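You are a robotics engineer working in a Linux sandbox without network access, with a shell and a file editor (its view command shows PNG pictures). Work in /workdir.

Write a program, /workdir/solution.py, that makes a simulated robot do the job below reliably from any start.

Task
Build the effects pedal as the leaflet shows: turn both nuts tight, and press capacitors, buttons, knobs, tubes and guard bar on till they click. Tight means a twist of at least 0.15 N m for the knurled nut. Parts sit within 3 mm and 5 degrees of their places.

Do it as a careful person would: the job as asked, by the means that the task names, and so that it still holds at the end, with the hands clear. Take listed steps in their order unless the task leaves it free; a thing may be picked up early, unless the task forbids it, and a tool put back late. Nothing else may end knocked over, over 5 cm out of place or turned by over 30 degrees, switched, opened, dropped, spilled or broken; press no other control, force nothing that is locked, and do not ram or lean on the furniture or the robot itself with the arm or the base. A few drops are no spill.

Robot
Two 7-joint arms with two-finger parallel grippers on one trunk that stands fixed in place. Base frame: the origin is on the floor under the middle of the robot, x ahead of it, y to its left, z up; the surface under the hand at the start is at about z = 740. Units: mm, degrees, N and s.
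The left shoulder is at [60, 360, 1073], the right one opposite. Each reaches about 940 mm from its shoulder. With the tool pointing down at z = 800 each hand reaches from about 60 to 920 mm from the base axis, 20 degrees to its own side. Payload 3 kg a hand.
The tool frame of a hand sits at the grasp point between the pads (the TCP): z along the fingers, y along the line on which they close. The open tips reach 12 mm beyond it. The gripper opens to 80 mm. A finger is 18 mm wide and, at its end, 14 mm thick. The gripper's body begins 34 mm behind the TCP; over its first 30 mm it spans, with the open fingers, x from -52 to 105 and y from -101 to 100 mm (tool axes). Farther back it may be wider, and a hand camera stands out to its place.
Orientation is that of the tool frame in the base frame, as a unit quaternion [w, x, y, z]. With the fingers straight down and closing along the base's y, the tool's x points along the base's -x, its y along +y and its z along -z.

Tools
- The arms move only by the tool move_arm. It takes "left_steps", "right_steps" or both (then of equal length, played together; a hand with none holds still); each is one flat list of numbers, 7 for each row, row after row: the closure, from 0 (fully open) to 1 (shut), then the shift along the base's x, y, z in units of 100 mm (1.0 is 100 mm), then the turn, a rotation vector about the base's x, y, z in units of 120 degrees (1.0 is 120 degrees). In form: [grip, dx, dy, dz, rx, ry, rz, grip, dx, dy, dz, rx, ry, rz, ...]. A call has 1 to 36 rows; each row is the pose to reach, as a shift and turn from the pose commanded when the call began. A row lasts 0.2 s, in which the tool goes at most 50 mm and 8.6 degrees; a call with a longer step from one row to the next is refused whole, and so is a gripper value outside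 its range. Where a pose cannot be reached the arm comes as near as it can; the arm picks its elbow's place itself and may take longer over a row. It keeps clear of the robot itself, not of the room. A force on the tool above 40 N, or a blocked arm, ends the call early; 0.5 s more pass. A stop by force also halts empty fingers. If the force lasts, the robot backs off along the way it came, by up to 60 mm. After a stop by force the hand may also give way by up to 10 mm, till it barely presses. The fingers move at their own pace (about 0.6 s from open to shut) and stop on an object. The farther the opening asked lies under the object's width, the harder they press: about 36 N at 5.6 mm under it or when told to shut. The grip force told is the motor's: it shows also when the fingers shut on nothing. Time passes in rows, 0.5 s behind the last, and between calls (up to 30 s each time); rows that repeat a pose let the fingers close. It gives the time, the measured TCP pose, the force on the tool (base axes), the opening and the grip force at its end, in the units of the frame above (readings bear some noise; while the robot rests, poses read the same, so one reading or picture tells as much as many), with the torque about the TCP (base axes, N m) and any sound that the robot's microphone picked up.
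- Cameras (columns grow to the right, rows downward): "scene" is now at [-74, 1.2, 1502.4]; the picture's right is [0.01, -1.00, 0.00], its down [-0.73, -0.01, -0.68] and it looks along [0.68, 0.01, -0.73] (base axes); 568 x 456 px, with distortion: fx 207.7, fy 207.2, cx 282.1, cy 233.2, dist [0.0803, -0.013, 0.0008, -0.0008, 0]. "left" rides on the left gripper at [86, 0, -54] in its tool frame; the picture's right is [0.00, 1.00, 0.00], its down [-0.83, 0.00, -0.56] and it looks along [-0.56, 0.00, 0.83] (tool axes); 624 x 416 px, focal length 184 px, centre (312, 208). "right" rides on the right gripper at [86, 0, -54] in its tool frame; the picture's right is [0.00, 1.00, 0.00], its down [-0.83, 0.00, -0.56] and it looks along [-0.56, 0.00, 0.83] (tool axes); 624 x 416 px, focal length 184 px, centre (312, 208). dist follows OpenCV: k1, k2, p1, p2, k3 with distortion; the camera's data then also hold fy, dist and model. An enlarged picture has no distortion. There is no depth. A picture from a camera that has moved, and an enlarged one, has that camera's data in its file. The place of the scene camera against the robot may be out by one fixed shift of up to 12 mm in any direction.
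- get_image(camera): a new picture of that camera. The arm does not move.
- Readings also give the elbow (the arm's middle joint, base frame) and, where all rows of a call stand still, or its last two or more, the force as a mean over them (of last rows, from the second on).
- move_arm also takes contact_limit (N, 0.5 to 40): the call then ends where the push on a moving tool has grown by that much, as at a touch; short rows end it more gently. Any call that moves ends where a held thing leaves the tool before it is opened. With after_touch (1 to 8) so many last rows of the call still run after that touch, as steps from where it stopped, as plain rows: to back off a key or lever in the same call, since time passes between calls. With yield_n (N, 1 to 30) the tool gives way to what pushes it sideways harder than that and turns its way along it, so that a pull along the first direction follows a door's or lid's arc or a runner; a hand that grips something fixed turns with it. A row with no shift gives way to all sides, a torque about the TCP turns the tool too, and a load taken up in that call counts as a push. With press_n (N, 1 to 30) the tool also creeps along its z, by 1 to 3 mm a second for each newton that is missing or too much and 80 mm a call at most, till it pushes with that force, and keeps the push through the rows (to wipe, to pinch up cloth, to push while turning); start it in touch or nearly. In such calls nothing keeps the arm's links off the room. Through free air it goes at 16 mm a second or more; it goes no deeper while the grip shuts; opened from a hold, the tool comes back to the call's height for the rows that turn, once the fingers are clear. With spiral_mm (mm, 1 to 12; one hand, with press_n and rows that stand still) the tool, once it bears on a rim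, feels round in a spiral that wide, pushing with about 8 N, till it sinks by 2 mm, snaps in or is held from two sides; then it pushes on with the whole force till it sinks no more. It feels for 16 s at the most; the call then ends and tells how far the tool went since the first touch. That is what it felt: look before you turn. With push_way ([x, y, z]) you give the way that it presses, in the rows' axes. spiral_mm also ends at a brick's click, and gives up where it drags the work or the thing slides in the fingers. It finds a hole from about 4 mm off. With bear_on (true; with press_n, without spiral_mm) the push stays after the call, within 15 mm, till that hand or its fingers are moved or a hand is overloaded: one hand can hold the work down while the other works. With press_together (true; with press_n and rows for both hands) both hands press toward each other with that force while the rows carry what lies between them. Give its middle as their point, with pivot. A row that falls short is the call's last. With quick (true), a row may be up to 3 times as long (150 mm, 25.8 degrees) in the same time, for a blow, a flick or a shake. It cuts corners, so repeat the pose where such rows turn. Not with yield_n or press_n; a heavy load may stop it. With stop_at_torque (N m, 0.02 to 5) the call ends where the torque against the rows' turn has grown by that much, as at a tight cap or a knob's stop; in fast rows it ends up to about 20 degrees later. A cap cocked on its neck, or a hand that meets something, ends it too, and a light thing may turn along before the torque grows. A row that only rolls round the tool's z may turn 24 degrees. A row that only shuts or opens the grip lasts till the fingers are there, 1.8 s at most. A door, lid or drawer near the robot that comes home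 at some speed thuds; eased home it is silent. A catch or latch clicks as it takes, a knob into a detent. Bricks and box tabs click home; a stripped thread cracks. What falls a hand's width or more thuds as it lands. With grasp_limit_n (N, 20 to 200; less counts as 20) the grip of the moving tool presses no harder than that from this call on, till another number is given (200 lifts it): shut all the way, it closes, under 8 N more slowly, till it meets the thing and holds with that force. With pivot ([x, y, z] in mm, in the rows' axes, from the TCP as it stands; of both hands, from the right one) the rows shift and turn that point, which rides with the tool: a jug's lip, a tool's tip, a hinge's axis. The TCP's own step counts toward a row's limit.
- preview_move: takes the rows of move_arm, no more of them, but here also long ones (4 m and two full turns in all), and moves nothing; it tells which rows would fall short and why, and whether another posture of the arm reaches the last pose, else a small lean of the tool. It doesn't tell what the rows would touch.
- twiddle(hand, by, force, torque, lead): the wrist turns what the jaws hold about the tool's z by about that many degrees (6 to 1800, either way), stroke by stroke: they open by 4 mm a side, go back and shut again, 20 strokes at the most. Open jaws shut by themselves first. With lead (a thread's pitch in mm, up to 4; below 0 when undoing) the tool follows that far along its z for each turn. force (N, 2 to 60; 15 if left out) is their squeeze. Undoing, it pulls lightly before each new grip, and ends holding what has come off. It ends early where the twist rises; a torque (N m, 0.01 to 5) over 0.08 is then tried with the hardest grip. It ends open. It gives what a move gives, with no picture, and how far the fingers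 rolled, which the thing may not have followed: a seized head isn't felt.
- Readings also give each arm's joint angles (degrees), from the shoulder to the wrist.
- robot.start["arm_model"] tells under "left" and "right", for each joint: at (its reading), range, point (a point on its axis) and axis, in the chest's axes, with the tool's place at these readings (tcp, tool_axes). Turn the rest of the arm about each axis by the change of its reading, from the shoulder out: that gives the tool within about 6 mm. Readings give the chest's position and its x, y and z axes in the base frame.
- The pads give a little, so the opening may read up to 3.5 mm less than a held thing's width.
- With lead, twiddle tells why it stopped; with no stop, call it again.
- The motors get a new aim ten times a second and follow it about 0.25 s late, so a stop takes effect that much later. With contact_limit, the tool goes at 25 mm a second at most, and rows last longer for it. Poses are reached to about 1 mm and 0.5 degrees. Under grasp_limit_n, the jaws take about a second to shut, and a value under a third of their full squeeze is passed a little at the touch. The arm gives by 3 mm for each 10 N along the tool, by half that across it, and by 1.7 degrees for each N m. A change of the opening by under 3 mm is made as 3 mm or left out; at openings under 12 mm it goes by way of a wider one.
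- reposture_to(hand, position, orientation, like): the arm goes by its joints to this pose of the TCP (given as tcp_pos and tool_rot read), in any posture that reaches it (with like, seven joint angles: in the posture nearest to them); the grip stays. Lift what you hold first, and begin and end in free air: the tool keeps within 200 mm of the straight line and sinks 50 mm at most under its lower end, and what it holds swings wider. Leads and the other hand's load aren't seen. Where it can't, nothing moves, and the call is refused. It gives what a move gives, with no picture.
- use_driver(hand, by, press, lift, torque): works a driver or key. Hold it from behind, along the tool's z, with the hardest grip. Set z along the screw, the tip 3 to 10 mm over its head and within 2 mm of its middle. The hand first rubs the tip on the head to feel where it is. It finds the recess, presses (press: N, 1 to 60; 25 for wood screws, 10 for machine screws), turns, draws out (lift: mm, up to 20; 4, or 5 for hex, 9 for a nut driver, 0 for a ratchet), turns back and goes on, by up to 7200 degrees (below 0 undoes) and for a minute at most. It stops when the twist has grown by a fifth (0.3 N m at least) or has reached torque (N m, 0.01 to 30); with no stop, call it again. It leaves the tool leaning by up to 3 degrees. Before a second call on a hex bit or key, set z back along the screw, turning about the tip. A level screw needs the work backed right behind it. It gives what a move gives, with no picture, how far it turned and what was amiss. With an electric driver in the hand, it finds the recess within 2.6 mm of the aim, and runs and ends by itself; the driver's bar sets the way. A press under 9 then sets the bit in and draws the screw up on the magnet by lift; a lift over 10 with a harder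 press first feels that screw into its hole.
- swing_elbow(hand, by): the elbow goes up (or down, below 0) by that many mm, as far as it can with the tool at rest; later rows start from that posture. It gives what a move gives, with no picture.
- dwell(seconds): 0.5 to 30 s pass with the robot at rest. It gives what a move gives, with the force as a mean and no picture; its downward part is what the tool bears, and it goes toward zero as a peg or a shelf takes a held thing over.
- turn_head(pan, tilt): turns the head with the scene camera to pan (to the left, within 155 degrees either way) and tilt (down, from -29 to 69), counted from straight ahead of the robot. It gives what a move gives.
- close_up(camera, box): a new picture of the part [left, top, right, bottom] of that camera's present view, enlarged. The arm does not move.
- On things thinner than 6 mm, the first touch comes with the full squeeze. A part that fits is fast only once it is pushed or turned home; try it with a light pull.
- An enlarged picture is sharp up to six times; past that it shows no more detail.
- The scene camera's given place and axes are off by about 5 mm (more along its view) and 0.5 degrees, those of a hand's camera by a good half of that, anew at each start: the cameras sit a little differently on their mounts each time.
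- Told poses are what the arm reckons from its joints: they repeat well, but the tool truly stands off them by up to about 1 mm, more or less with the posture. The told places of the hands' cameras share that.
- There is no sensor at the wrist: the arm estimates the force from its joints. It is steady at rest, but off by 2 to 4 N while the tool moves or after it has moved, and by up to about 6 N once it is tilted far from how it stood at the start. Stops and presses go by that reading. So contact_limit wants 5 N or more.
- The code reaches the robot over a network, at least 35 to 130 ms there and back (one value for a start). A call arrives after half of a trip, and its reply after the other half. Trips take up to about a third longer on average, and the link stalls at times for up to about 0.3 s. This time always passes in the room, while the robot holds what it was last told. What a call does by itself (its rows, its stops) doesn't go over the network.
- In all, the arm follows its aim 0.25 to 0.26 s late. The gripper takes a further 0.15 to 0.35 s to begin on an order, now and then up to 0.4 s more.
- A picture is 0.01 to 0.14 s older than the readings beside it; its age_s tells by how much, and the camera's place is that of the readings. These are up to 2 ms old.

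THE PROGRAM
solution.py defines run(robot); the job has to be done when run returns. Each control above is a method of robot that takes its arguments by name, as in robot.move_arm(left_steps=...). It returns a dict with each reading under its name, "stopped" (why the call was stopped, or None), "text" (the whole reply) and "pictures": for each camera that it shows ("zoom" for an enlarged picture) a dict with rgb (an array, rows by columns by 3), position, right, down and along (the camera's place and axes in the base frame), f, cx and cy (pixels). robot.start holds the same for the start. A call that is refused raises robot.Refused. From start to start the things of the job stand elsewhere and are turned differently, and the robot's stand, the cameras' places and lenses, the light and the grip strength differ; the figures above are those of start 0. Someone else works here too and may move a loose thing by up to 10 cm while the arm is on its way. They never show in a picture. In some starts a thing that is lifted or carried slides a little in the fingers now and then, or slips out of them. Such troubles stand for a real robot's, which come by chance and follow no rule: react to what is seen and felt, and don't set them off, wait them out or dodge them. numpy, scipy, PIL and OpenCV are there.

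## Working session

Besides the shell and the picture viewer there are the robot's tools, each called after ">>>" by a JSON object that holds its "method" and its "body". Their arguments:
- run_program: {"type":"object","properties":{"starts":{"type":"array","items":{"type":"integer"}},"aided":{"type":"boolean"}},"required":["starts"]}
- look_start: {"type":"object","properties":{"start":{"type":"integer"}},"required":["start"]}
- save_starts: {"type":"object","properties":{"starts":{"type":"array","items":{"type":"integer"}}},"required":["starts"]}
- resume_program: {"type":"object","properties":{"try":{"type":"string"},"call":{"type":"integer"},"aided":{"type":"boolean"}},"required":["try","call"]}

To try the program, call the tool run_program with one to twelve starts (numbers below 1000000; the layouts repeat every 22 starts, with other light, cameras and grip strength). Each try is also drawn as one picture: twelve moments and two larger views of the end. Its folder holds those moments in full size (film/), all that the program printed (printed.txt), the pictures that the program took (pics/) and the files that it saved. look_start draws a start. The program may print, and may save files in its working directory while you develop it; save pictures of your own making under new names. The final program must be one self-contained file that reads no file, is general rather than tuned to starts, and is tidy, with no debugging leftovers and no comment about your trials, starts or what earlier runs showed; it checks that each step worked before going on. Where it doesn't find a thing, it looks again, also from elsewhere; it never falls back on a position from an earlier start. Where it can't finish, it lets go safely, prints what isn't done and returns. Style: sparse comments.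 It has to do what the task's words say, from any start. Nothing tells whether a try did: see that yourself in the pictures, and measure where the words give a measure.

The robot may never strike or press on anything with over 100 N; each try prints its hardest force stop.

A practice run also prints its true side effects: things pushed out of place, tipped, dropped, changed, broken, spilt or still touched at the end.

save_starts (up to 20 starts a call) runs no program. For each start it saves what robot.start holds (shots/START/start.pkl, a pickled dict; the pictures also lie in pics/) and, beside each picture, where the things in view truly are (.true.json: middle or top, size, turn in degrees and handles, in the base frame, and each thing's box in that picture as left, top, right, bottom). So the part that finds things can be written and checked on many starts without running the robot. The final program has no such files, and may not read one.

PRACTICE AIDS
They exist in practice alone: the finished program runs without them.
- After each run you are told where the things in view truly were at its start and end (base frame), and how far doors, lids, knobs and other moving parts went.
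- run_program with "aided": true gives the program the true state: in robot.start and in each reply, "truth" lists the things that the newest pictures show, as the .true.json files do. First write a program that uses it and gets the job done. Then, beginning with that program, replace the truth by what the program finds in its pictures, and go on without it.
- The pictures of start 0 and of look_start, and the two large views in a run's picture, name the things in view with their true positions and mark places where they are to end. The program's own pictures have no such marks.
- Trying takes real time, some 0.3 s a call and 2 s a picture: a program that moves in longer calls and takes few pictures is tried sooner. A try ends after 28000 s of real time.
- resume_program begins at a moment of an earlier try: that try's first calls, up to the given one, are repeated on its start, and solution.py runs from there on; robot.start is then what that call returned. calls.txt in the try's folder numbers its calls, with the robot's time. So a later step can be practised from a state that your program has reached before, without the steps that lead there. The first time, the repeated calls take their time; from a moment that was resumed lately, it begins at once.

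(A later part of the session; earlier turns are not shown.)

```bash
cd /workdir; cat src/40*
```

```text
# ---------------------------------------------------------------- finding things

TRAY = 9
CELL = 1.5


class Thing:
    def __init__(self, kind, pose, score=1.0):
        self.kind, self.pose, self.score = kind, pose, score
        self.fixed = kind.name in ("base", "stand", "leaflet", "holder")
        self.inspected = self.carried = False
        self.setbacks = 0

    @property
    def pose(self):
        return self._pose

    @pose.setter
    def pose(self, pose):
        self._pose, self.points = pose, pose @ self.kind.points
        self.bounds = self.points.min(0), self.points.max(0)

    def distance(self, P):
        return self.kind.distance(self.pose.inv @ P)

    def overlaps(self, other):
        return (norm(self.pose.p - other.pose.p) < self.kind.size + other.kind.size and
                min(other.distance(np.vstack([self.points, self.pose.p])).min(), self.distance(other.points).min()) < -3)


class Bench:
    """The mat on its tray, the table around it, and what is known to be on them."""

    def __init__(self, middle):
        self.level, self.middle, self.things, self.mistakes = middle[2], middle, [], []
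        self.mat, self.half = Pose(middle), vec(400, 500)
        xs, ys = np.arange(-250, 235, CELL), np.arange(-460, 460, CELL)
        self.cells = middle + grid(xs, ys, [0]).reshape(len(xs), len(ys), 3)
        self.bare = np.zeros(self.cells.shape[:2], bool)

    def of(self, kind):
        return [thing for thing in self.things if thing.kind is kind]

    def inside(self, P):
        """How far within the tray's border."""
        return (self.half - abs((self.mat.inv @ P)[..., :2])).min(-1)

    def floor(self, P, overhang=0):
        return self.level - TRAY * (self.inside(P) < -overhang)

    def support(self, p):
        """The height of the surface under a point."""
        heights = [self.floor(p, 4)]
        for thing in self.things:
            deck, q = thing.kind.deck, thing.pose.inv @ p
            if deck and q[2] > deck.hi[2] and (abs(q[:2]) < deck.hi[:2]).all():
                heights.append((thing.pose @ vec(*q[:2], deck.hi[2]))[2])
        return max(heights)

    def over_floor(self, P):
        above = P[:, 2] - self.level
        return np.minimum(above + TRAY, np.maximum(above, -self.inside(P)))

    def clearance(self, P, ignore=(), limit=20):
        """The distance of each point from the nearest thing, up to the limit."""
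        gap, lo, hi = np.full(len(P), float(limit)), P.min(0) - limit, P.max(0) + limit
        for thing in self.things:
            low, high = thing.bounds
            if thing not in ignore and (low < hi).all() and (high > lo).all():
                near = ((P > low - limit) & (P < high + limit)).all(1)
                if near.any():
                    gap[near] = np.minimum(gap[near], thing.distance(P[near]))
        return gap

    def screened(self, P, eye, own):
        """The share of the points that large things hide from the eye."""
        near = [t for t in self.things if t.kind.big and t not in own and norm(t.pose.p - P[0]) < 300]
        return float(hidden(P, eye, [Placed(solid, t.pose) for t in near for solid in t.kind.opaque], 0).mean())

    def rectangle(self, mask):
        """The pose and half sizes of the smallest rectangle around the cells."""
        centre, size, degrees = cv2.minAreaRect((self.cells[mask] - self.middle)[:, :2].astype(np.float32))
        return Pose(self.middle + vec(*centre, 0), turn(Z, degrees)), vec(*size) / 2


class View:
    """Pictures from one camera position, laid out on the bench's cells at a height."""

    def __init__(self, pictures, bench, height=10):
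        self.pictures, self.bench, self.eye = pictures, bench, pictures[0].camera.p
        self.P = P = bench.cells + height * Z
        self.tints, self.source = np.zeros(P.shape, np.float32), np.full(P.shape[:2], -1)
        best = np.zeros(P.shape[:2])
        for k, picture in enumerate(pictures):
            uv = picture.project(P)
            merit = np.minimum(np.minimum(uv, vec(picture.width, picture.height) - uv).min(-1), 60) * picture.f
            take = merit > best
            take[take] = picture.shows(P[take])
            self.tints[take], self.source[take], best[take] = picture.tint(P[take]), k, merit[take]
        self.free = (self.source >= 0).astype(np.uint8)

    def slid(self, P, z):
        """The points, moved along their lines of sight to a level."""
        return self.eye + (P - self.eye) * (z - self.eye[2]) / np.minimum(P[..., 2:] - self.eye[2], -40)

    def blank(self, thing):
        for solid in thing.kind.solids:
            cells = (self.slid(thing.pose @ solid.points, self.P[0, 0, 2]) - self.P[0, 0]) / CELL
            hull = cv2.convexHull(np.round(cells[:, 1::-1]).astype(np.int32))
            cv2.fillConvexPoly(self.free, hull, 0)
            cv2.polylines(self.free, [hull], True, 0, 3)

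    def peaks(self, cue, radius, count):
        """The cells around which a patch of the cue stands out most."""
        cue = (cue * self.free).astype(np.float32)
        narrow, wide = (cv2.GaussianBlur(cue, (0, 0), k * radius / CELL) for k in (0.7, 1.6))
        response, found = (narrow - 0.8 * wide) * (self.source >= 0), []
        while len(found) < count and response.max() > 0.035:
            found.append(np.unravel_index(response.argmax(), response.shape))
            cv2.circle(response, (int(found[-1][1]), int(found[-1][0])), int(1.8 * radius / CELL), 0, -1)
        return found

    def sightings(self, kind, count, cue=None):
        cue = kind.cue(self.tints) if cue is None else cue
        found = []
        for cell in self.peaks(cue, kind.patch, count):
            height = 30 if kind is COVER else 20 if kind is TRANSFORMER else 10
            point = self.slid(self.P[cell], self.bench.floor(self.P[cell]) + height)
            around = point + 0.6 * kind.size * grid((-1, 0, 1), (-1, 0, 1), [0])
            shown = [p for p in self.pictures if p.shows(around).any()] if kind.big else []
            radius = 30 if kind.patch > 30 else 16 if kind is TUBE else 10
            found.append(locate(kind, point, shown or [self.pictures[self.source[cell]]], self.bench, radius))
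        return found


def agreement(kind, pose, pictures):
    """How much more the part's place than its surroundings has the part's colour."""
    inside, outside = [], []
    for picture in pictures:
        spots = pose @ kind.spots
        halo = pose.p + (kind.size + 5) * rim(1, 0, ANY)[:, 0] @ swing(Z, picture.camera.p - pose.p).T
        spots, halo = spots[picture.shows(spots)], halo[picture.shows(halo)]
        for P, rates in ((spots, inside), (halo, outside)):
            tints = picture.tint(P)
            if len(halo) > 4:
                tints[:, 2] = picture.light(P) - np.median(picture.light(halo))
            rates += list(kind.cue(tints))
    return np.mean(inside or [0]) - (0 if kind.big else np.mean(outside or [0]))


def rated(kind, fit, pictures):
    colour = 0.3 + 0.7 * ramp(agreement(kind, fit.pose, pictures), 0.05, 0.7 if kind is STAND else 0.5)
    return Thing(kind, fit.pose, float(colour * ramp(fit.seen, 0.15, 0.55) * fit.quality / (0.8 if kind is TUBE else 1)))


def locate(kind, point, pictures, bench, radius):
    """The thing that best explains the pictures, lying at rest within the radius of the point."""
    step = 5 if kind.patch > 30 else 2
    ground = bench.floor(point) if kind.big else bench.support(point)
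    poses = [Pose((*point[:2], ground + height), R) for R, height in kind.rests]
    if kind is STAND:
        poses = [pose.shifted(58 * s * pose.R[:, 1]) for pose in poses for s in SIDES]
    poses = sweep(kind, poses, pictures, level_shifts(radius, step), step)
    upright = [pose for pose in poses[3:] if kind.round and pose.axis[2] > 0.9]
    spread = (6, 6, 4, 5, 5, 5) if kind is BOARD else (6, 6, 1, 1, 1, 5) if kind.big else (4, 4, 1.5, 8, 8, 8)
    reaches = (6, 4, 3, 2, 1.2) if step > 2 else (2.5, 1.5, 1)
    return max((rated(kind, Fit(kind, pose, pictures, spread, reaches), pictures) for pose in poses[:3] + upright),
               key=lambda thing: thing.score)


def flipped(pose):
    return pose @ Pose(R=turn(X, 180))


def resting(kind, R):
    """The nearest attitude in which the part lies flat, and the height of its origin then."""
    ups = [(s * rest[2], height) for rest, height in kind.rests for s in SIDES]
    if kind.round:
        ups = [(np.sign(R[2, 2]) * Z, kind.half), (unit(R[2] * vec(1, 1, 0)), kind.radius)]
    up, height = max(ups, key=lambda rest: R[2] @ rest[0])
    return swing(R @ up, Z) @ R, height


def at_rest(kind, pose, bench):
    R, height = resting(kind, pose.R)
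    return Pose((*pose.p[:2], bench.support(pose.p) + height), R)


def refine(thing, pictures, bench, radius=8):
    """The thing as close pictures show it: flat on the bench, unless a tilt explains them clearly better."""
    kind = thing.kind

    def fitted(pose, spread, reaches=(2.5, 1.5, 0.9, 0.6)):
        pose = Fit(kind, pose, pictures, spread, reaches).pose
        if kind is TUBE and sum(tube_marks(pose, picture) for picture in pictures) < 0:
            pose = flipped(pose)
        return rated(kind, Fit(kind, pose, pictures, spread, (0.8, 0.6)), pictures)

    def best(things):
        return max(things, key=lambda t: t.score)

    free, resting = (5, 5, 5, 15, 15, 15), (4, 4, 0.4, 1, 1, 8)
    starts = sweep(kind, [thing.pose], pictures, level_shifts(radius, 2), 2)
    if not kind.big:
        starts.append(locate(kind, thing.pose.p, pictures, bench, radius).pose)
    loose = best([fitted(pose, free) for pose in starts])
    if kind is BOARD:
        return loose
    flat = best([fitted(at_rest(kind, pose, bench), resting) for pose in starts + [loose.pose]])
    others = [t for t in bench.things if t.kind is not kind or norm(t.pose.p - thing.pose.p) > 5]
    propped = abs(bench.inside(flat.pose.p)) < kind.size or any(t.distance(flat.points).min() < 1 for t in others)
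    if not kind.big and (propped or flat.score < 0.6):
        tilts = [loose.pose.nudged(np.r_[0, 0, 0, 22 * heading(a)]) for a in range(0, 360, 60)]
        loose = best([loose] + [fitted(pose, free, (3, 2, 1.3, 0.9)) for pose in tilts])
    tilted = norm(loose.pose.gap(at_rest(kind, loose.pose, bench))[3:]) > 6
    return loose if loose.score > flat.score + (0.04 if propped and tilted else 0.2) else flat


def tube_marks(pose, picture):
    """Above zero if the pose has the tube's shiny cap at its top, and the striped pins at its foot."""
    out = unit((pose.inv @ picture.camera.p) * vec(1, 1, 0))

    def band(r, z):
        P = pose @ vec(*[r * turn(Z, a) @ out + (z + dz) * Z for a in range(-45, 46, 3) for dz in (-0.7, 0, 0.7)])
        return picture.light(P).reshape(-1, 3).mean(1) if picture.shows(P).mean() > 0.7 else np.zeros(31)

    foot, top = band(6.4, -21), band(6.4, 21)
    stripes = [abs(light[4:] - light[:-4]).mean() for light in (band(6, -16.6), band(6, 16.6))]
    return (top.mean() - foot.mean()) * (top.any() and foot.any()) + stripes[0] - stripes[1]


def top_marks(thing, picture):
    """Above zero if the end that the picture shows says that the part's z points to its top."""
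    kind, pose = thing.kind, thing.pose
    end = np.sign((picture.camera.p - pose.p) @ pose.axis)
    middle, ring = (pose @ np.concatenate([rim(r, end * kind.half, ANY)[:, 0] for r in radii])
                    for radii in ((0.8, 1.6, 2.4), (kind.radius - 3.5, kind.radius - 2)))
    facing = end * unit(picture.camera.p - middle[0]) @ pose.axis
    if picture.shows(middle).mean() < 0.9:
        return 0.0
    if kind is CAPACITOR:
        foot = kind.cue(picture.tint(middle)).mean()
    else:
        foot = ramp(np.median(picture.light(ring)) - np.percentile(picture.light(middle), 30), 0.06, 0.26)
    return float(end * ramp(facing, 0.15, 0.45) * (1 - 2 * foot))


def aligned(kind, pose, reference):
    """Of the poses that look like this one, the nearest to the reference."""
    if kind.round:
        sign = 1 if kind is TUBE else np.sign(pose.axis @ reference.axis)
        return Pose(pose.p, swing(reference.axis, sign * pose.axis) @ reference.R)
    axes = [X, Y, Z] if kind is TRANSFORMER else [Z] if kind in (STAND, BAR) else []
    return min([pose] + [pose @ Pose(R=turn(axis, 180)) for axis in axes], key=lambda p: norm(p.gap(reference)[3:]))


def mat_tint(picture, P):
    """The mat is the bluest large area on the table."""
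    tints = picture.tint(P[picture.shows(P)]) + picture.mount.cast
    blue = tints[:, 1] - tints[:, 0]
    return np.median(tints[blue > np.percentile(blue, 80) - 0.12], 0) * vec(1, 1, 0)


def patches(mask, least):
    """The connected patches of a mask that cover at least so many square mm."""
    n, labels, stats, _ = cv2.connectedComponentsWithStats(mask.astype(np.uint8))
    return [labels == k for k in range(1, n) if stats[k, cv2.CC_STAT_AREA] * CELL ** 2 >= least]


def find_mat(bench, views):
    plain = np.any([(like(view.tints, 0, 0, 0.11) > 0.4) & (view.free > 0) for view in views], 0)
    pieces = patches(cv2.morphologyEx(plain.astype(np.uint8), cv2.MORPH_OPEN, np.ones((5, 5))), 8000)
    if pieces:
        bench.mat, half = bench.rectangle(np.any(pieces, 0))
        bench.half, bench.bare = half + 3.5, np.any(pieces, 0)
    return bool(pieces)


def find_leaflet(bench, pictures):
    poses = [Pose(bench.middle + vec(220, 0, -TRAY), R) for R, _ in LEAFLET.rests]
    pose = sweep(LEAFLET, poses, pictures, grid(np.arange(-72, 73, 8), np.arange(-200, 201, 10), [0]), 8)[0]
    fit = Fit(LEAFLET, pose, pictures, (20, 20, 0.5, 0.1, 0.1, 5), (14, 10, 7, 5))
    return Thing(LEAFLET, fit.pose if fit.quality > 0.4 else Pose(bench.middle + vec(180, 0, -TRAY)), fit.quality)


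def find_holders(bench, views):
    """The wooden rails and rings on the mat, as blocks to keep clear of."""
    wood = np.any([(wooden(view.tints) > 0.4) & (view.free > 0) for view in views], 0) & (bench.inside(bench.cells) > 14)
    holders = []
    for patch in patches(cv2.morphologyEx(wood.astype(np.uint8), cv2.MORPH_OPEN, np.ones((2, 2))), 90):
        pose, (a, b) = bench.rectangle(patch)
        solid = Post(max(a, b), (0, 12)) if min(a, b) > 0.8 * max(a, b) else Box((-a, a), (-b, b), (0, 9))
        holders.append(Thing(Kind("holder", [solid], None, None, [], 0, np.hypot(a, b) + 6, []), pose))
    return holders


def take_stock(bench, views, wanted):
    """Adds the things that the views show to the bench, up to the wanted number of each kind."""
    def admit(found):
        for thing in sorted(found, key=lambda t: -t.score):
            mistaken = any(kind is thing.kind and norm(p - thing.pose.p) < 8 for kind, p in bench.mistakes)
            if (thing.score > 0.4 and len(bench.of(thing.kind)) < wanted[thing.kind] and not mistaken
                    and not any(thing.overlaps(t) for t in bench.things if t.kind.cue)):
                for new in [thing] + [Thing(BAR, thing.pose.shifted(3 * Z))] * (thing.kind is STAND):
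                    bench.things.append(new)
                    for view in views:
                        view.blank(new)

    def seek(kind):
        lacking = wanted[kind] - len(bench.of(kind))
        count = 0 if not lacking else 2 if kind.patch > 30 else lacking + 3
        return [thing for view in views for thing in view.sightings(
            kind, count, wooden(view.tints) * (bench.inside(view.P) > 14) if kind is STAND else None)]

    for view in views:
        for thing in bench.things:
            view.blank(thing)
    for kind in wanted:
        if kind.size > 25 and not kind.round:
            admit(seek(kind))
    admit([thing for kind in wanted if kind.round and kind not in (NUT, CREAM_KNOB) for thing in seek(kind)])
    admit([thing for kind in wanted if kind in (NUT, CREAM_KNOB) for thing in seek(kind)])
```

```bash
cd /workdir; cat src/50* src/60*
```

```text
# ---------------------------------------------------------------- grasps and plans

HOVER = 42


class Grasp:
    """The tool's pose in a part's frame, and the part's width between the pads."""

    def __init__(self, hold, width, cost, gaps=(10, 5), skewed=False):
        self.hold, self.width, self.cost, self.gaps = hold, width, cost, gaps
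        self.topples = self.in_holes = False
        self.least = width - (16 if skewed else 4.5)

    def way_out(self, tool):
        return -tool.axis if self.in_holes else rise(tool)


class Seat:
    """A part's place on its host; entry is how far above that place it first meets the host."""

    def __init__(self, kind, host, place, entry):
        self.kind, self.host, self.place, self.entry = kind, host, Pose(place), entry
        self.snaps = kind not in (BOARD, TRANSFORMER, COVER, NUT)
        self.thing, self.done = None, False


def leaflet_steps():
    steps = [(BOARD, BASE, [(26, 0, 18.4)], 9),
             (TRANSFORMER, BASE, [(-34, 0, 23.5)], 7),
             (CAPACITOR, BOARD, [(14, 53 * s, 12) for s in SIDES], 5),
             (COVER, BASE, [(0, 0, 6.3)], 62),
             (NUT, BASE, [(*at, 52.8) for at in SWITCHES], 20),
             (BUTTON, BASE, [(*at, 68.5) for at in SWITCHES], 7),
             (CREAM_KNOB, BOARD, [(-19, 44, 40)], 11),
             (YELLOW_KNOB, BOARD, [(-19, 0, 40)], 11),
             (TEAL_KNOB, BOARD, [(-19, -44, 40)], 11),
             (TUBE, BOARD, [(14, 24 * s, 42) for s in SIDES], 15),
             (BAR, COVER, [(40, 0, 38)], 8)]
    return [Seat(kind, host, place, entry) for kind, host, places, entry in steps for place in places]


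def pad_reach(R, direction):
    """How far the pads stand out from the TCP in a direction."""
    P = finger_points(0)
    return float(((P[P[:, 2] > -8] * vec(1, 0, 1)) @ R.T @ direction).max())


def from_above(point, width, yaw, lean, cost, gaps=(10, 5)):
    """A grasp from a part's top whose lowest pad corner is level with the point."""
    R = turn(Z, yaw) @ turn(Y, lean) @ DOWN
    return Grasp(Pose(vec(*point) + pad_reach(R, -Z) * Z, R), width, cost + abs(lean) / 10, gaps)


def from_side(kind, R, cost, offset=(0, 0, 0)):
    """A grasp of a round part that lies with its x down."""
    skew = abs(R[2, 1])
    width = 2 * kind.half + 3 * (kind is TUBE) if skew > 0.9 else 2 * (kind.radius + PAD * skew) / np.sqrt(1 - skew ** 2)
    return Grasp(Pose(vec(*offset) + (kind.radius - 1.6 - pad_reach(R, X)) * X, R), width, cost, skewed=0.1 < skew < 0.9)


def through_holes(yaw, lean):
    """The cover, by the web between the holes for the tubes."""
    R = turn(Z, yaw) @ turn(Y, lean) @ DOWN
    grasp = Grasp(Pose(vec(40, 0, 40.5) - 6 * R[:, 2], R), 30, abs(lean) / 4, [4])
    grasp.in_holes = True
    return grasp


SIDEWAYS = np.array([-Z, Y, X]).T


@cache
def taking_grasps(kind):
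    """For the upper half of a round part that the other hand holds out."""
    return [from_above((0, 0, 1), 2 * kind.radius, 0, lean, 0) for lean in ([0] if kind is NUT else [0, 10, 20])]


@cache
def giving_grasps(kind):
    """For the lower half of a lying round part."""
    return [from_side(kind, R, lean / 8, (0, 0, -1 - pad_reach(R, Z)))
            for lean in (0, 12) for R in [SIDEWAYS @ turn(Y, -lean)]]


@cache
def seating_grasps(kind):
    leans = (0, -10, 10, -20, 20, -30, 30)
    if kind is BOARD:
        return [from_above((14, 0, 8.5), 70, yaw, lean, 0) for yaw in (0, 180) for lean in leans]
    if kind is COVER:
        return [through_holes(180, lean) for lean in (0, -8, 8, -16, 16)]
    if kind is TRANSFORMER:
        return [from_above((0, 0, z), width, yaw, lean, z / 4) for width, yaw in ((30, 90), (40, 0))
                for z in (0, 3, 5) for lean in leans]
    if kind is BAR:
        return [Grasp(Pose(59 * Z - 3 * R[:, 2], R), 8, abs(lean) / 10, [14])
                for lean in leans for R in [turn(Y, lean) @ downward(90)]]
    feet = {CAPACITOR: (7.5, 11), NUT: (1.6, 3), BUTTON: (2.5, 5), TUBE: [28]}.get(kind, (3, 6))
    return [from_above((0, 0, foot - kind.half), 2 * kind.radius, 0, lean, (foot - feet[0]) / 3)
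            for foot in feet for lean in ([0] if kind is NUT else leans)]


@cache
def fetching_grasps(kind):
    """Every grasp that serves to carry a part elsewhere."""
    leans, offsets = (0, -12, 12, -24, 24, -34, 34, -44, 44), (0, -5, 5)
    if kind is TRANSFORMER:
        return [from_above(x * heading(yaw) + z * Z, width, yaw, lean, (z + 6 + abs(x)) / 3)
                for width, yaw in ((30, 90), (40, 0)) for z in (-6, 0, 4) for lean in leans for x in offsets]
    if kind is COVER:
        return seating_grasps(kind) + [through_holes(0, lean) for lean in (0, -8, 8)]
    if not kind.round:
        return seating_grasps(kind)
    upright = [from_above((x, 0, foot - kind.half), 2 * kind.radius, 0, lean, (foot + abs(x)) / 3)
               for foot in (1.6, kind.half) for lean in leans for x in offsets]
    sides = {0: (0, 0), 90: (1, 0)}
    if kind is TUBE:
        sides = {0: (0, 0), 90: (3, 1.5), 30: (4, 0), 150: (4, 0)}
    return upright + [from_side(kind, R, cost + abs(lean) / 10 + abs(x) / 3 + high / 2,
                                turn(X, yaw) @ vec(-high, 0, x) + centre * Z)
                      for side, (cost, centre) in sides.items() for yaw in (side, side + 180) for lean in leans
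                      for x in (offsets + (-12, 12) if kind is TUBE and not side else [0] if kind is TUBE else offsets)
                      for high in (0, 2.5) for R in [turn(X, yaw) @ SIDEWAYS @ turn(Y, lean)]]


@cache
def righting_grasps(kind):
    """For a part that stands on a wrong face. Taken well aslant, it can be toppled onto the next one."""
    if kind is TRANSFORMER:
        faces = [(turn(axis, a), yaw + b, height, width, 12) for axis, yaw, height, width in ((Y, 0, 15, 40), (X, 90, 20, 30))
                 for a in (-90, 90) for b in (0, 180)]
    else:
        faces = [(turn(X, 180), 0, kind.half, 2 * kind.radius, kind.radius)]
    grasps = []
    for up, yaw, height, width, thickness in faces:
        for lean in (44, 0, 20, -20):
            aside = max(0, 12 - thickness) * (lean > 40)
            grasp = from_above(aside * heading(yaw) + (max(-height, height - 22) + 1.6) * Z, width, yaw, lean, 8 * (lean < 40))
            grasp.hold, grasp.topples = Pose(R=up.T) @ grasp.hold, lean > 40
            grasps.append(grasp)
    return grasps


def upset(thing):
    z = thing.pose.axis[2]
    return z < -0.6 if thing.kind.round else thing.kind is TRANSFORMER and z < 0.6


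def alike(kind, pose):
    """The poses that a part of this kind can't be told from."""
    if kind.round and abs(pose.axis[2]) < 0.95:
        pose = Pose(pose.p, pose.R @ turn(Z, bearing(-pose.R[2])))
    step = 15 if kind.round else 180 if kind in (TRANSFORMER, BAR) else 360
    return [pose @ Pose(R=turn(Z, yaw)) for yaw in range(0, 360, step)]


def rise(tool):
    """The steepest way up between the pads."""
    return unit(Z - tool.R[:, 1] * tool.R[2, 1])


def room(bench, tool, opening, ignore=(), own=None):
    """By how much the hand is clearer of everything than it has to be, in mm."""
    fingers, body = tool @ finger_points(round(opening)), tool @ BODY
    return min(4 * (bench.over_floor(fingers).min() - 0.8), bench.clearance(fingers, (own, *ignore)).min() - 1.2,
               bench.over_floor(body).min() - 4, bench.clearance(body, ignore).min() - 4)


def access(bench, tool, grasp, gaps, ignore=(), own=None):
    """The cost and the opening of coming down to a grasp."""
    best = np.inf, None
    for k, gap in enumerate(gaps):
        least = room(bench, tool, grasp.width + gap, ignore, own)
        for height, extra in ((0, 0), (8, gap), (20, gap), (HOVER, gap)):
            if least > 0:
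                least = min(least, room(bench, tool.shifted(height * grasp.way_out(tool)), grasp.width + extra, ignore, own))
        if least > 0:
            best = min(best, (k + 3 * ramp(least, 3, 0), grasp.width + gap))
    return best


class Reach:
    """A way for an arm to have a part in a grasp."""

    def __init__(self, cost, arm, grasp, pose, opening=None):
        self.cost, self.arm, self.grasp, self.pose, self.opening = cost, arm, grasp, pose, opening
        self.tool = pose @ grasp.hold


def best_reach(bench, choices, poses, gaps=None, ignore=(), own=None):
    """The cheapest reach among (arm, grasp, further cost) choices and the part's poses, or None."""
    options = [Reach(cost + arm.strain(pose @ grasp.hold), arm, grasp, pose)
               for arm, grasp, cost in choices for pose in poses if pose.R[2] @ grasp.hold.axis < -0.6]
    best = None
    for option in sorted(options, key=lambda o: o.cost):
        if option.cost >= (best.cost if best else np.inf):
            break
        cost, option.opening = access(bench, option.tool, option.grasp, gaps or option.grasp.gaps, ignore, own)
        option.cost += cost + option.arm.dread(option.tool)
        if own and np.isfinite(cost):
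            eye = option.tool.shifted(HOVER * rise(option.tool)) @ EYE
            option.cost += 6 * bench.screened(option.pose @ own.kind.points, eye, [own])
        if option.cost < (best.cost if best else np.inf):
            best = option
    return best


class Planner:
    """Finds ways from where a part lies to one of some open seats."""

    def __init__(self, bench, arms, kind, seats):
        self.bench, self.arms, self.kind, self.seats, self.known = bench, arms, kind, seats, {}

    def seating(self, arm, grasp):
        if (arm, grasp) not in self.known:
            poses = [pose for seat in self.seats for pose in alike(self.kind, seat)]
            ignore = self.bench.of(BOARD) if self.kind is COVER else ()
            self.known[arm, grasp] = best_reach(self.bench, [(arm, grasp, grasp.cost)], poses, [4.4], ignore)
        return self.known[arm, grasp]

    def taking(self, arm):
        return min(filter(None, (self.seating(arm, grasp) for grasp in taking_grasps(self.kind))),
                   key=lambda reach: reach.cost, default=None)

    def lying(self, pose):
        return self.kind.round and abs(pose.axis[2]) < 0.6

    def pick(self, thing, pose):
        """The pick from which the part gets to a seat without being put down."""
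        if self.kind is TRANSFORMER and pose.axis[2] < 0:
            pose = flipped(pose)
        if self.lying(pose):
            choices = [(giver, grasp, grasp.cost + seating.cost) for giver, taker in (self.arms, self.arms[::-1])
                       if (seating := self.taking(taker)) for grasp in giving_grasps(self.kind)]
        else:
            choices = [(arm, grasp, seating.cost) for arm in self.arms for grasp in seating_grasps(self.kind)
                       if (seating := self.seating(arm, grasp))]
        return best_reach(self.bench, choices, alike(self.kind, pose), own=thing)


def fetching(bench, arms, thing):
    grasps = (righting_grasps if upset(thing) else fetching_grasps)(thing.kind)
    choices = [(arm, grasp, grasp.cost) for arm in arms for grasp in grasps]
    return best_reach(bench, choices, alike(thing.kind, thing.pose), own=thing)


def free_spots(bench, thing):
    """Points on bare mat with room for the thing, those that both arms reach well first."""
    bare = cv2.distanceTransform(np.pad(bench.bare, 1).astype(np.uint8), cv2.DIST_L2, 3)[1:-1, 1:-1] * CELL
    P, bare = bench.cells[::10, ::10].reshape(-1, 3), bare[::10, ::10].ravel()
    radius = thing.kind.size * (0.5 if thing.kind.big else 1)
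    spare = np.minimum(bare - 0.6 * radius, bench.clearance(P + 8 * Z, [thing], 120) - radius)
    cost = np.hypot(0.7 * (P[:, 0] - 540), P[:, 1]) / 50 + 5 * ramp(spare, 35, 5)
    spots = []
    for k in np.argsort(cost):
        if spare[k] > 5 and all(norm(P[k] - p) > 40 for p in spots):
            spots.append(P[k])
    return spots


def putting(bench, arm, grasp, thing, onward=None):
    """Where the arm can put down a part that it has in a grasp; best where onward(pose) finds a cheap next pick."""
    kind, found = thing.kind, []
    held = turn(Y, -27 * grasp.topples) @ DOWN @ grasp.hold.R.T
    flat, height = resting(kind, held)
    lift = 1.5 - (np.vstack([kind.points, grasp.hold @ finger_points(0)]) @ held[2]).min()
    for k, spot in enumerate(free_spots(bench, thing)[:25]):
        for yaw in range(0, 360, 45):
            rest = Pose(spot + height * Z, turn(Z, yaw) @ flat)
            there = Pose(spot + lift * Z, turn(Z, yaw) @ held) if grasp.topples else rest
            if bench.clearance(rest @ kind.points, [thing]).min() > 4:
                reach = best_reach(bench, [(arm, grasp, k / 3)], [there], [4 if grasp.in_holes else 6], [thing])
                following = reach and (onward(rest) if onward else reach)
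                if following:
                    reach.cost += following.cost
                    found.append(reach)
        if len(found) > 5:
            break
    return min(found, key=lambda reach: reach.cost, default=None)


# ---------------------------------------------------------------- getting about

TABLE = 740


class Mover:
    """Takes the hands through free air."""

    def __init__(self, robot):
        self.rig = Rig(robot)
        self.arms = self.rig.arms
        self.bench = Bench(vec(600, 0, TABLE + TRAY))

    def leeway(self, arm, tool):
        """By how much the hand and its load would be clear of the bench and the other hand."""
        bench, other = self.bench, self.rig.other(arm)
        opening = arm.width if arm.load else arm.opening
        P = tool @ np.vstack([BODY, finger_points(round(opening))])
        least = room(bench, tool, opening, [arm.load])
        if arm.load:
            load = tool @ arm.in_hand @ arm.load.kind.points
            least = min(least, bench.over_floor(load).min(), bench.clearance(load, [arm.load]).min())
            P = np.vstack([P, load])
        if norm(other.pose.p - tool.p) < 420:
            P = other.pose.inv @ P
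            least = min(least, *(solid.distance(P).min() - 10 for solid in hand_solids(other.width) + wrist_solids()))
        return least

    def routes(self, arm, goal):
        start, level = arm.pose, self.bench.level
        yield [goal]
        for back in (0, 70, 150):
            for height in (0, 120, 170, 240):
                top = max(start.p[2], goal.p[2], level + height)
                a, b = (Pose((*pose.p[:2], top), pose.R) for pose in (start, goal))
                yield [a, b, goal] if not back else [a, a.shifted(-back * X), b.shifted(-back * X), b, goal]
                if back:
                    yield [a, arm.between(a, b, [0.5])[0].shifted(back * (X if a.p[0] + b.p[0] < 800 else -X)), b, goal]

    def route(self, arm, goal):
        enough = min(14, self.leeway(arm, arm.pose) - 0.5, self.leeway(arm, goal) - 0.5)
        best = -np.inf, None
        for stops in self.routes(arm, goal):
            least, path = np.inf, arm.path(stops, 14)
            for pose in path:
                ends = min(norm(pose.p - arm.pose.p), norm(pose.p - goal.p))
                least = min(least, self.leeway(arm, pose) - max(enough, min(ends / 5, 14)),
                            (arm.slack(pose) + 5) / 5, (520 - arm.slack(pose)) / 5)
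                if least <= best[0]:
                    break
            best = max(best, (least, stops), key=lambda option: option[0])
            if least >= 0:
                break
        if best[0] < 0: log('tight route', best[0], enough)  #DEV
        return best[1]

    def reached(self, arm, goal):
        if arm.move(*self.route(arm, goal), step=32 if arm.load else 45):
            return True
        if "force" in (self.rig.state["stopped"] or ""):
            raise Lost(f"the {arm.name} hand met something on its way")
        return norm(arm.pose.p - goal.p) < 30 and arm.move(goal, step=20)

    def travel(self, arm, goal):
        if self.reached(arm, goal):
            return
        if arm.twisted:
            self.park(arm)
            if self.reached(arm, goal):
                return
        arm.failures.append(goal)
        raise Trouble(f"the {arm.name} arm did not get to its place")

    def park(self, arm):
        if not arm.parked:
            goal = Pose((550, arm.side * 560, self.bench.level + 220), downward(0))
            arm.move(*self.route(arm, goal))
            if arm.twisted and norm(arm.pose.p - goal.p) < 150:
                arm.untwist()
                arm.move(goal)
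            arm.parked = norm(arm.pose.p - goal.p) < 50

    def go(self, arm, goal):
        self.park(self.rig.other(arm))
        self.travel(arm, goal)

    def vantage(self, points, distance, sides=None, own=(), arms=None):
        """An arm and a pose from which its camera sees the points well; from one of some sides, if they are given."""
        centre, options = points.mean(0), []
        for arm in arms or self.arms:
            for side in range(0, 360, 20):
                off = min((abs(wrap(side - wanted)) for wanted in sides), default=0) if sides else 0
                for slope, scale in grid((42, 55, 70), (1, 1.25, 1.6)):
                    eye = centre + scale * distance * turn(heading(side - 90), slope) @ heading(side)
                    for lean in (0, 15):
                        R = turn(heading(side + 90), lean) @ downward(side + 180)
                        tool = Pose(eye - R @ EYE, R)
                        cost = (arm.strain(tool) + off / 12 + 4 * (scale - 1) + abs(slope - (45 if sides else 58)) / 14
                                + 1.5 * arm.parked + norm(tool.p - arm.pose.p) / 400 + lean / 15)
                        options.append((cost, arm, tool, eye))
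        best = np.inf, None, None
        for cost, arm, tool, eye in sorted(options, key=lambda option: option[0]):
            if cost >= best[0]:
                break
            if not arm.load and room(self.bench, tool, 80) > 12:
                cost += 12 * self.bench.screened(points, eye, own) + 2 * arm.dread(tool)
                best = min(best, (cost, arm, tool), key=lambda option: option[0])
        if not best[1]:
            raise Trouble("no place to look from")
        return best[1:]

    def view(self, points, distance, margin, sides=None, own=(), arms=None):
        arm, tool = self.vantage(points, distance, sides, own, arms)
        arm.opening = 80
        self.go(arm, tool)
        return arm.look(points, margin)
```

```bash
cd /workdir; cat src/65*
```

```text
# ---------------------------------------------------------------- keeping track


class Watcher(Mover):
    """Keeps the picture of the bench up to date."""

    def __init__(self, robot):
        super().__init__(robot)
        self.seats = leaflet_steps()
        self.base = None

    @property
    def pedal(self):
        return [self.base] + [seat.thing for seat in self.seats if seat.thing]

    @property
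    def outline(self):
        return np.concatenate([thing.points for thing in self.pedal])

    def member(self, kind):
        return next(thing for thing in self.pedal if thing.kind is kind)

    def place(self, seat):
        return self.member(seat.host).pose @ seat.place

    def pedal_model(self, shown=None):
        """The whole pedal in the frame of its base; with the edges of just one part, if that is given."""
        members = [(thing, self.base.pose.inv @ thing.pose) for thing in self.pedal]
        return Model([Placed(solid, pose) for thing, pose in members for solid in thing.kind.opaque],
                     lambda eye: [moved(np.concatenate(thing.kind.edges(pose.inv @ eye)), pose)
                                  for thing, pose in members if shown in (None, thing)])

    def move_pedal(self, pose):
        shift = pose @ self.base.pose.inv
        for thing in self.pedal:
            thing.pose = shift @ thing.pose

    def look_at_pedal(self, arm):
        picture = arm.look(self.outline, 4)
        if arm.load:
            picture.blinds.append((arm.pose @ arm.in_hand, arm.load.kind.solids))
        return picture

    def sight_pedal(self, pictures, radius=6):
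        """Takes the pedal's place from pictures; tells whether they show it."""
        model, step, swivel = self.pedal_model(), 2 if radius < 20 else 4, min(radius, 42)
        pose = Pose((*self.base.pose.p[:2], self.bench.level), turn(Z, bearing(self.base.pose.R[:, 0])))
        poses = [pose.nudged(vec(0, 0, 0, 0, 0, yaw)) for yaw in np.arange(-swivel, swivel + 1, 1.5 * step)]
        starts = [pose, sweep(model, poses, pictures, level_shifts(radius, step), step)[0]]
        fit = max((Fit(model, start, pictures, (4, 4, 0.3, 0.1, 0.1, 3), (1.5 * step, 2, 1.2, 0.8, 0.6)) for start in starts),
                  key=lambda f: f.quality)
        log('pedal', [p.id for p in pictures], fit.quality, fit.seen, self.base.pose.gap(fit.pose), 'z', fit.pose.p[2] - self.bench.level)  #DEV
        if fit.quality > 0.4:
            self.move_pedal(fit.pose)
        return fit.quality > 0.4

    def relocate_pedal(self):
        for sides, radius in ((None, 18), (None, 130), ([90, 270], 130)):
            if self.sight_pedal([self.view(self.outline, 200 + radius, radius, sides, self.pedal)], radius):
                return
        raise Trouble("the pedal is nowhere to be seen")

    def sight_member(self, thing, pictures, spread):
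        """Where one part of the pedal shows, given the place of the rest."""
        model, relative = self.pedal_model(thing), self.base.pose.inv @ thing.pose
        own = Model([Placed(solid, relative.inv) for solid in model.opaque],
                    lambda eye: [moved(e, relative.inv) for e in model.edges(relative @ eye)])
        fit = Fit(own, thing.pose, pictures, spread, (2.5, 1.5, 0.9, 0.6) if spread[2] > 1 else (1.2, 0.8, 0.6))
        log('member', thing.kind.name, fit.quality, fit.seen, thing.pose.gap(fit.pose))  #DEV
        return fit

    def sight_load(self, arm):
        """Takes the load's place between the pads from a picture."""
        kind, tool = arm.load.kind, arm.pose
        expected = tool @ arm.in_hand
        picture = arm.look(expected @ kind.points, 8)
        spread = (3, 3, 3, 4, 4, 4) if kind.big else (1, 0.4, 1, 0.3, 0.5, 0.3)
        fit = Fit(kind, arm.in_hand, [picture], spread, (2, 1.2, 0.8, 0.5), held=True)
        log('load', picture.id, kind.name, fit.quality, fit.seen, arm.in_hand.gap(aligned(kind, fit.pose, arm.in_hand)), true_of(kind.name, (tool @ fit.pose).p))  #DEV
        if fit.quality < 0.6:
            tilts = [Pose(tool.p, turn(tool.R[:, 1], a)) @ Pose(-tool.p) @ expected for a in (0, -6, 6, -12, 12, -20, 20, -30, 30)]
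            steps = np.arange(-9.6, 9.7, 1.6)
            spread = (3, 3, 3, 4, 4, 4) if kind.big else (1, 0.4, 1, 0.5, 2, 0.5)
            for start in sweep(kind, tilts, [picture], grid(steps, [0], steps) @ tool.R.T, 1.6)[:3]:
                other = Fit(kind, tool.inv @ start, [picture], spread, (2, 1.2, 0.8, 0.5), held=True)
                if other.quality > max(fit.quality + 0.25, 0.65):
                    fit = other
                    log('SLID', fit.quality, fit.seen, arm.in_hand.gap(aligned(kind, fit.pose, arm.in_hand)))  #DEV
        if fit.quality > 0.45:
            arm.in_hand = aligned(kind, fit.pose, arm.in_hand)

    def set_camera(self, arm):
        """Learns how the camera sits on the hand from where it shows the open pads."""
        picture = arm.look(arm.pose @ grid((-9, 9), (-55, 55), (-7, 12)), 4)
        picture.blinds, model, steps = (), pad_model(arm.width), np.arange(-8, 8.1, 1.25)
        start = sweep(model, [picture.tool], [picture], grid(steps, steps, steps), 1.25)[0]
        fit = Fit(model, start, [picture], (4, 4, 4, 0.2, 0.2, 0.2), (1.5, 1, 0.6, 0.5))
        log('pads', arm.name, fit.quality, picture.tool.gap(fit.pose))  #DEV
        if fit.quality > 0.75:
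            arm.mount.pose = fit.pose.inv @ picture.camera
        return fit.quality > 0.75

    def level_camera(self, arm):
        """Turns the camera about the pads till the base lies level; gives the base's pose."""
        tools = [Pose(self.base.pose.p + vec(-back, arm.side * aside, 200) - R @ EYE, R)
                 for back, aside, lean, yaw in grid((55, 90, 130), (0, 50), (0, -15), (0, -25, -50))
                 for R in [turn(Z, yaw * arm.side) @ turn(Y, lean) @ DOWN]]
        tools.sort(key=lambda tool: arm.strain(tool) + angle(tool @ EYE - self.base.pose.p, Z) / 10)
        for tool in tools[:9:4]:
            self.go(arm, tool)
            if self.set_camera(arm):
                break
        picture = arm.look(self.base.points, 18)
        start = locate(BASE, self.base.pose.p, [picture], self.bench, 20).pose
        fit = Fit(BASE, start, [picture], (5, 5, 5, 1.5, 1.5, 2), (4, 3, 2, 1.2, 0.8, 0.6))
        if fit.quality < 0.4:
            raise Lost("the base is not where it seemed to be")
        tool = picture.tool.p
        level = Pose(tool, swing(fit.pose.axis, Z)) @ Pose(-tool)
        arm.mount.pose = picture.tool.inv @ level @ picture.camera
        log('level', arm.name, fit.quality, (level @ fit.pose).p, rotvec(level.R))  #DEV
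        return level @ fit.pose

    def find_base(self):
        for x, y in ((480, 200), (620, 180), (380, 260), (560, 330)):
            found = []
            for arm in self.arms:
                self.travel(arm, Pose((x, arm.side * y, self.bench.level + 330), downward(0)))
            for arm in self.arms:
                picture = arm.look(grid((x - 110, x + 360), (-220, 220), [self.bench.level]))
                if not arm.mount.cast.any():
                    arm.mount.cast = mat_tint(picture, self.bench.cells[::6, ::6].reshape(-1, 3))
                found += View([picture], self.bench).sightings(BASE, 4)
            log('find', [(round(t.score, 2), t.pose.p.round()) for t in found])  #DEV
            best = max(found, key=lambda thing: thing.score, default=None)
            if best and best.score > 0.4:
                return best
        raise Trouble("the pedal's base is nowhere to be seen")

    def set_up(self):
        self.base = self.find_base()
        self.bench.things = [self.base]
        poses = [self.level_camera(arm) for arm in self.arms]
        self.base.pose = poses[0].toward(poses[1], 0.5)
        self.bench = Bench(self.base.pose.p.copy())
        self.bench.things = [self.base]
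        self.survey()

    def stations(self):
        """Places to look from, each with the part of the bench that it is for."""
        x, y, _ = self.bench.middle
        for ahead, aside, height, yaw in ((-65, 170, 310, 0), (90, 230, 260, 0), (-150, 60, 290, -20), (20, 330, 280, -50)):
            yield [(arm, Pose((np.clip(x + ahead, 330, 780), y + arm.side * aside, self.bench.level + height),
                              downward(yaw * arm.side))) for arm in self.arms]

    def survey(self, needed=None):
        """Finds the loose parts afresh, from more places if one is short (or one of the needed kind)."""
        bench, first = self.bench, not needed
        wanted = {STAND: 1} | Counter(seat.kind for seat in self.seats if seat.kind is not BAR)
        if not first:
            self.relocate_pedal()
        found = [thing for thing in bench.things if thing.fixed or self.landmark(thing) is not thing]
        for k, places in enumerate(self.stations()):
            tiles, wide = [], []
            for arm, tool in places:
                if np.isinf(arm.strain(tool)):
                    continue
                arm.opening = 80
                self.go(arm, tool)
                if first and not k:
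                    wide.append(arm.look(tool @ grid([0], (-900, 900), [0])))
                    arm.mount.cast = mat_tint(wide[-1], bench.middle + grid(range(-130, 131, 10), range(-250, 251, 10), [0]))
                tiles.append([arm.look(bench.middle + grid(xs, arm.side * vec(*ys), [0]))
                              for xs in ((-240, -5), (-35, 215)) for ys in ((-60, 180), (150, 400))])
            bench.things = found
            if wide:
                found.append(find_leaflet(bench, wide))
                find_mat(bench, [View(pictures, bench, 0) for pictures in tiles])
            views = [View(pictures, bench) for pictures in tiles]
            take_stock(bench, views, wanted)
            if wide:
                found += find_holders(bench, views)
            log('stock', *[f'{t.kind.name[:5]} {t.score:.2f} {t.pose.p.round()}' for t in found if not t.fixed])  #DEV
            if all(len(bench.of(kind)) >= wanted.get(kind, 1) for kind in ([needed] if needed else wanted)):
                return

    def landmark(self, thing):
        """What shows best where a thing is: for the bar its stand, as long as it is in there."""
        return self.bench.of(STAND)[0] if thing.kind is BAR and thing.pose.axis[2] > 0.9 else thing

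    def blinded(self, picture, own):
        """The picture, less what other things hide."""
        picture.blinds = [*picture.blinds, *((t.pose, t.kind.opaque) for t in self.bench.things
                                             if t.kind.big and t not in own and t.kind.edges)]
        return picture

    def update(self, thing, pictures, radius=8):
        """Takes a thing's place from close pictures."""
        shown = self.landmark(thing)
        seen = refine(shown, [self.blinded(p, [thing, shown]) for p in pictures], self.bench, radius)
        log('see', thing.kind.name, [p.id for p in pictures], seen.score, seen.pose.p, shown.pose.gap(aligned(seen.kind, seen.pose, shown.pose)), 'tilt', angle(seen.pose.axis, Z), true_of(thing.kind.name, seen.pose.p))  #DEV
        if seen.score < 0.4:
            if not thing.inspected:
                self.bench.mistakes.append((thing.kind, thing.pose.p))
            raise Lost(f"the {thing.kind.name} is not where it was seen")
        shown.pose = aligned(shown.kind, seen.pose, shown.pose)
        if shown is not thing:
            thing.pose = shown.pose.shifted(3 * Z)

    def inspect(self, thing):
        """Makes sure of a thing from close by: where it lies, which end is its top, and what lies next to it."""
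        kind, bench = thing.kind, self.bench
        own = [thing, self.landmark(thing)]
        ends = [bearing(s * thing.pose.axis) + a for s in SIDES for a in (-25, 25)]
        plain = kind.round and kind not in (TUBE, NUT)
        sides = ends if plain and abs(thing.pose.axis[2]) < 0.6 else None
        distance = 130 + 0.9 * kind.size
        pictures = [self.view(thing.points, distance, 14 if kind.big else 32, sides, own)]
        self.update(thing, pictures, 10)
        marks = top_marks(thing, pictures[0]) if plain else 1
        if abs(marks) < 0.5 or not kind.big and norm(thing.pose.gap(at_rest(kind, thing.pose, bench))[3:]) > 3:
            first = bearing(pictures[0].camera.p - thing.pose.p)
            ends = [bearing(s * thing.pose.axis) + a for s in SIDES for a in (-30, 0, 30)]
            sides = [side for side in ends if abs(wrap(side - first)) > 40] if abs(marks) < 0.5 else [first - 80, first + 80]
            pictures.append(self.view(thing.points, distance, 25, sides, own))
            self.update(thing, pictures)
            marks = sum(top_marks(thing, picture) for picture in pictures) if plain else 1
        log('marks', marks)  #DEV
        if marks < 0 or kind in (NUT, TRANSFORMER) and thing.pose.axis[2] < 0:
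            thing.pose = flipped(thing.pose)
        for other in bench.things:
            if other not in own and not other.fixed and other.kind.cue and other.distance(thing.points).min() < 45:
                fit = Fit(other.kind, other.pose, pictures[:1], (2, 2, 0.5, 2, 2, 3), (2.5, 1.5, 1))
                if fit.quality > 0.55 and fit.seen > 0.4:
                    other.pose = fit.pose
        thing.inspected = True
```

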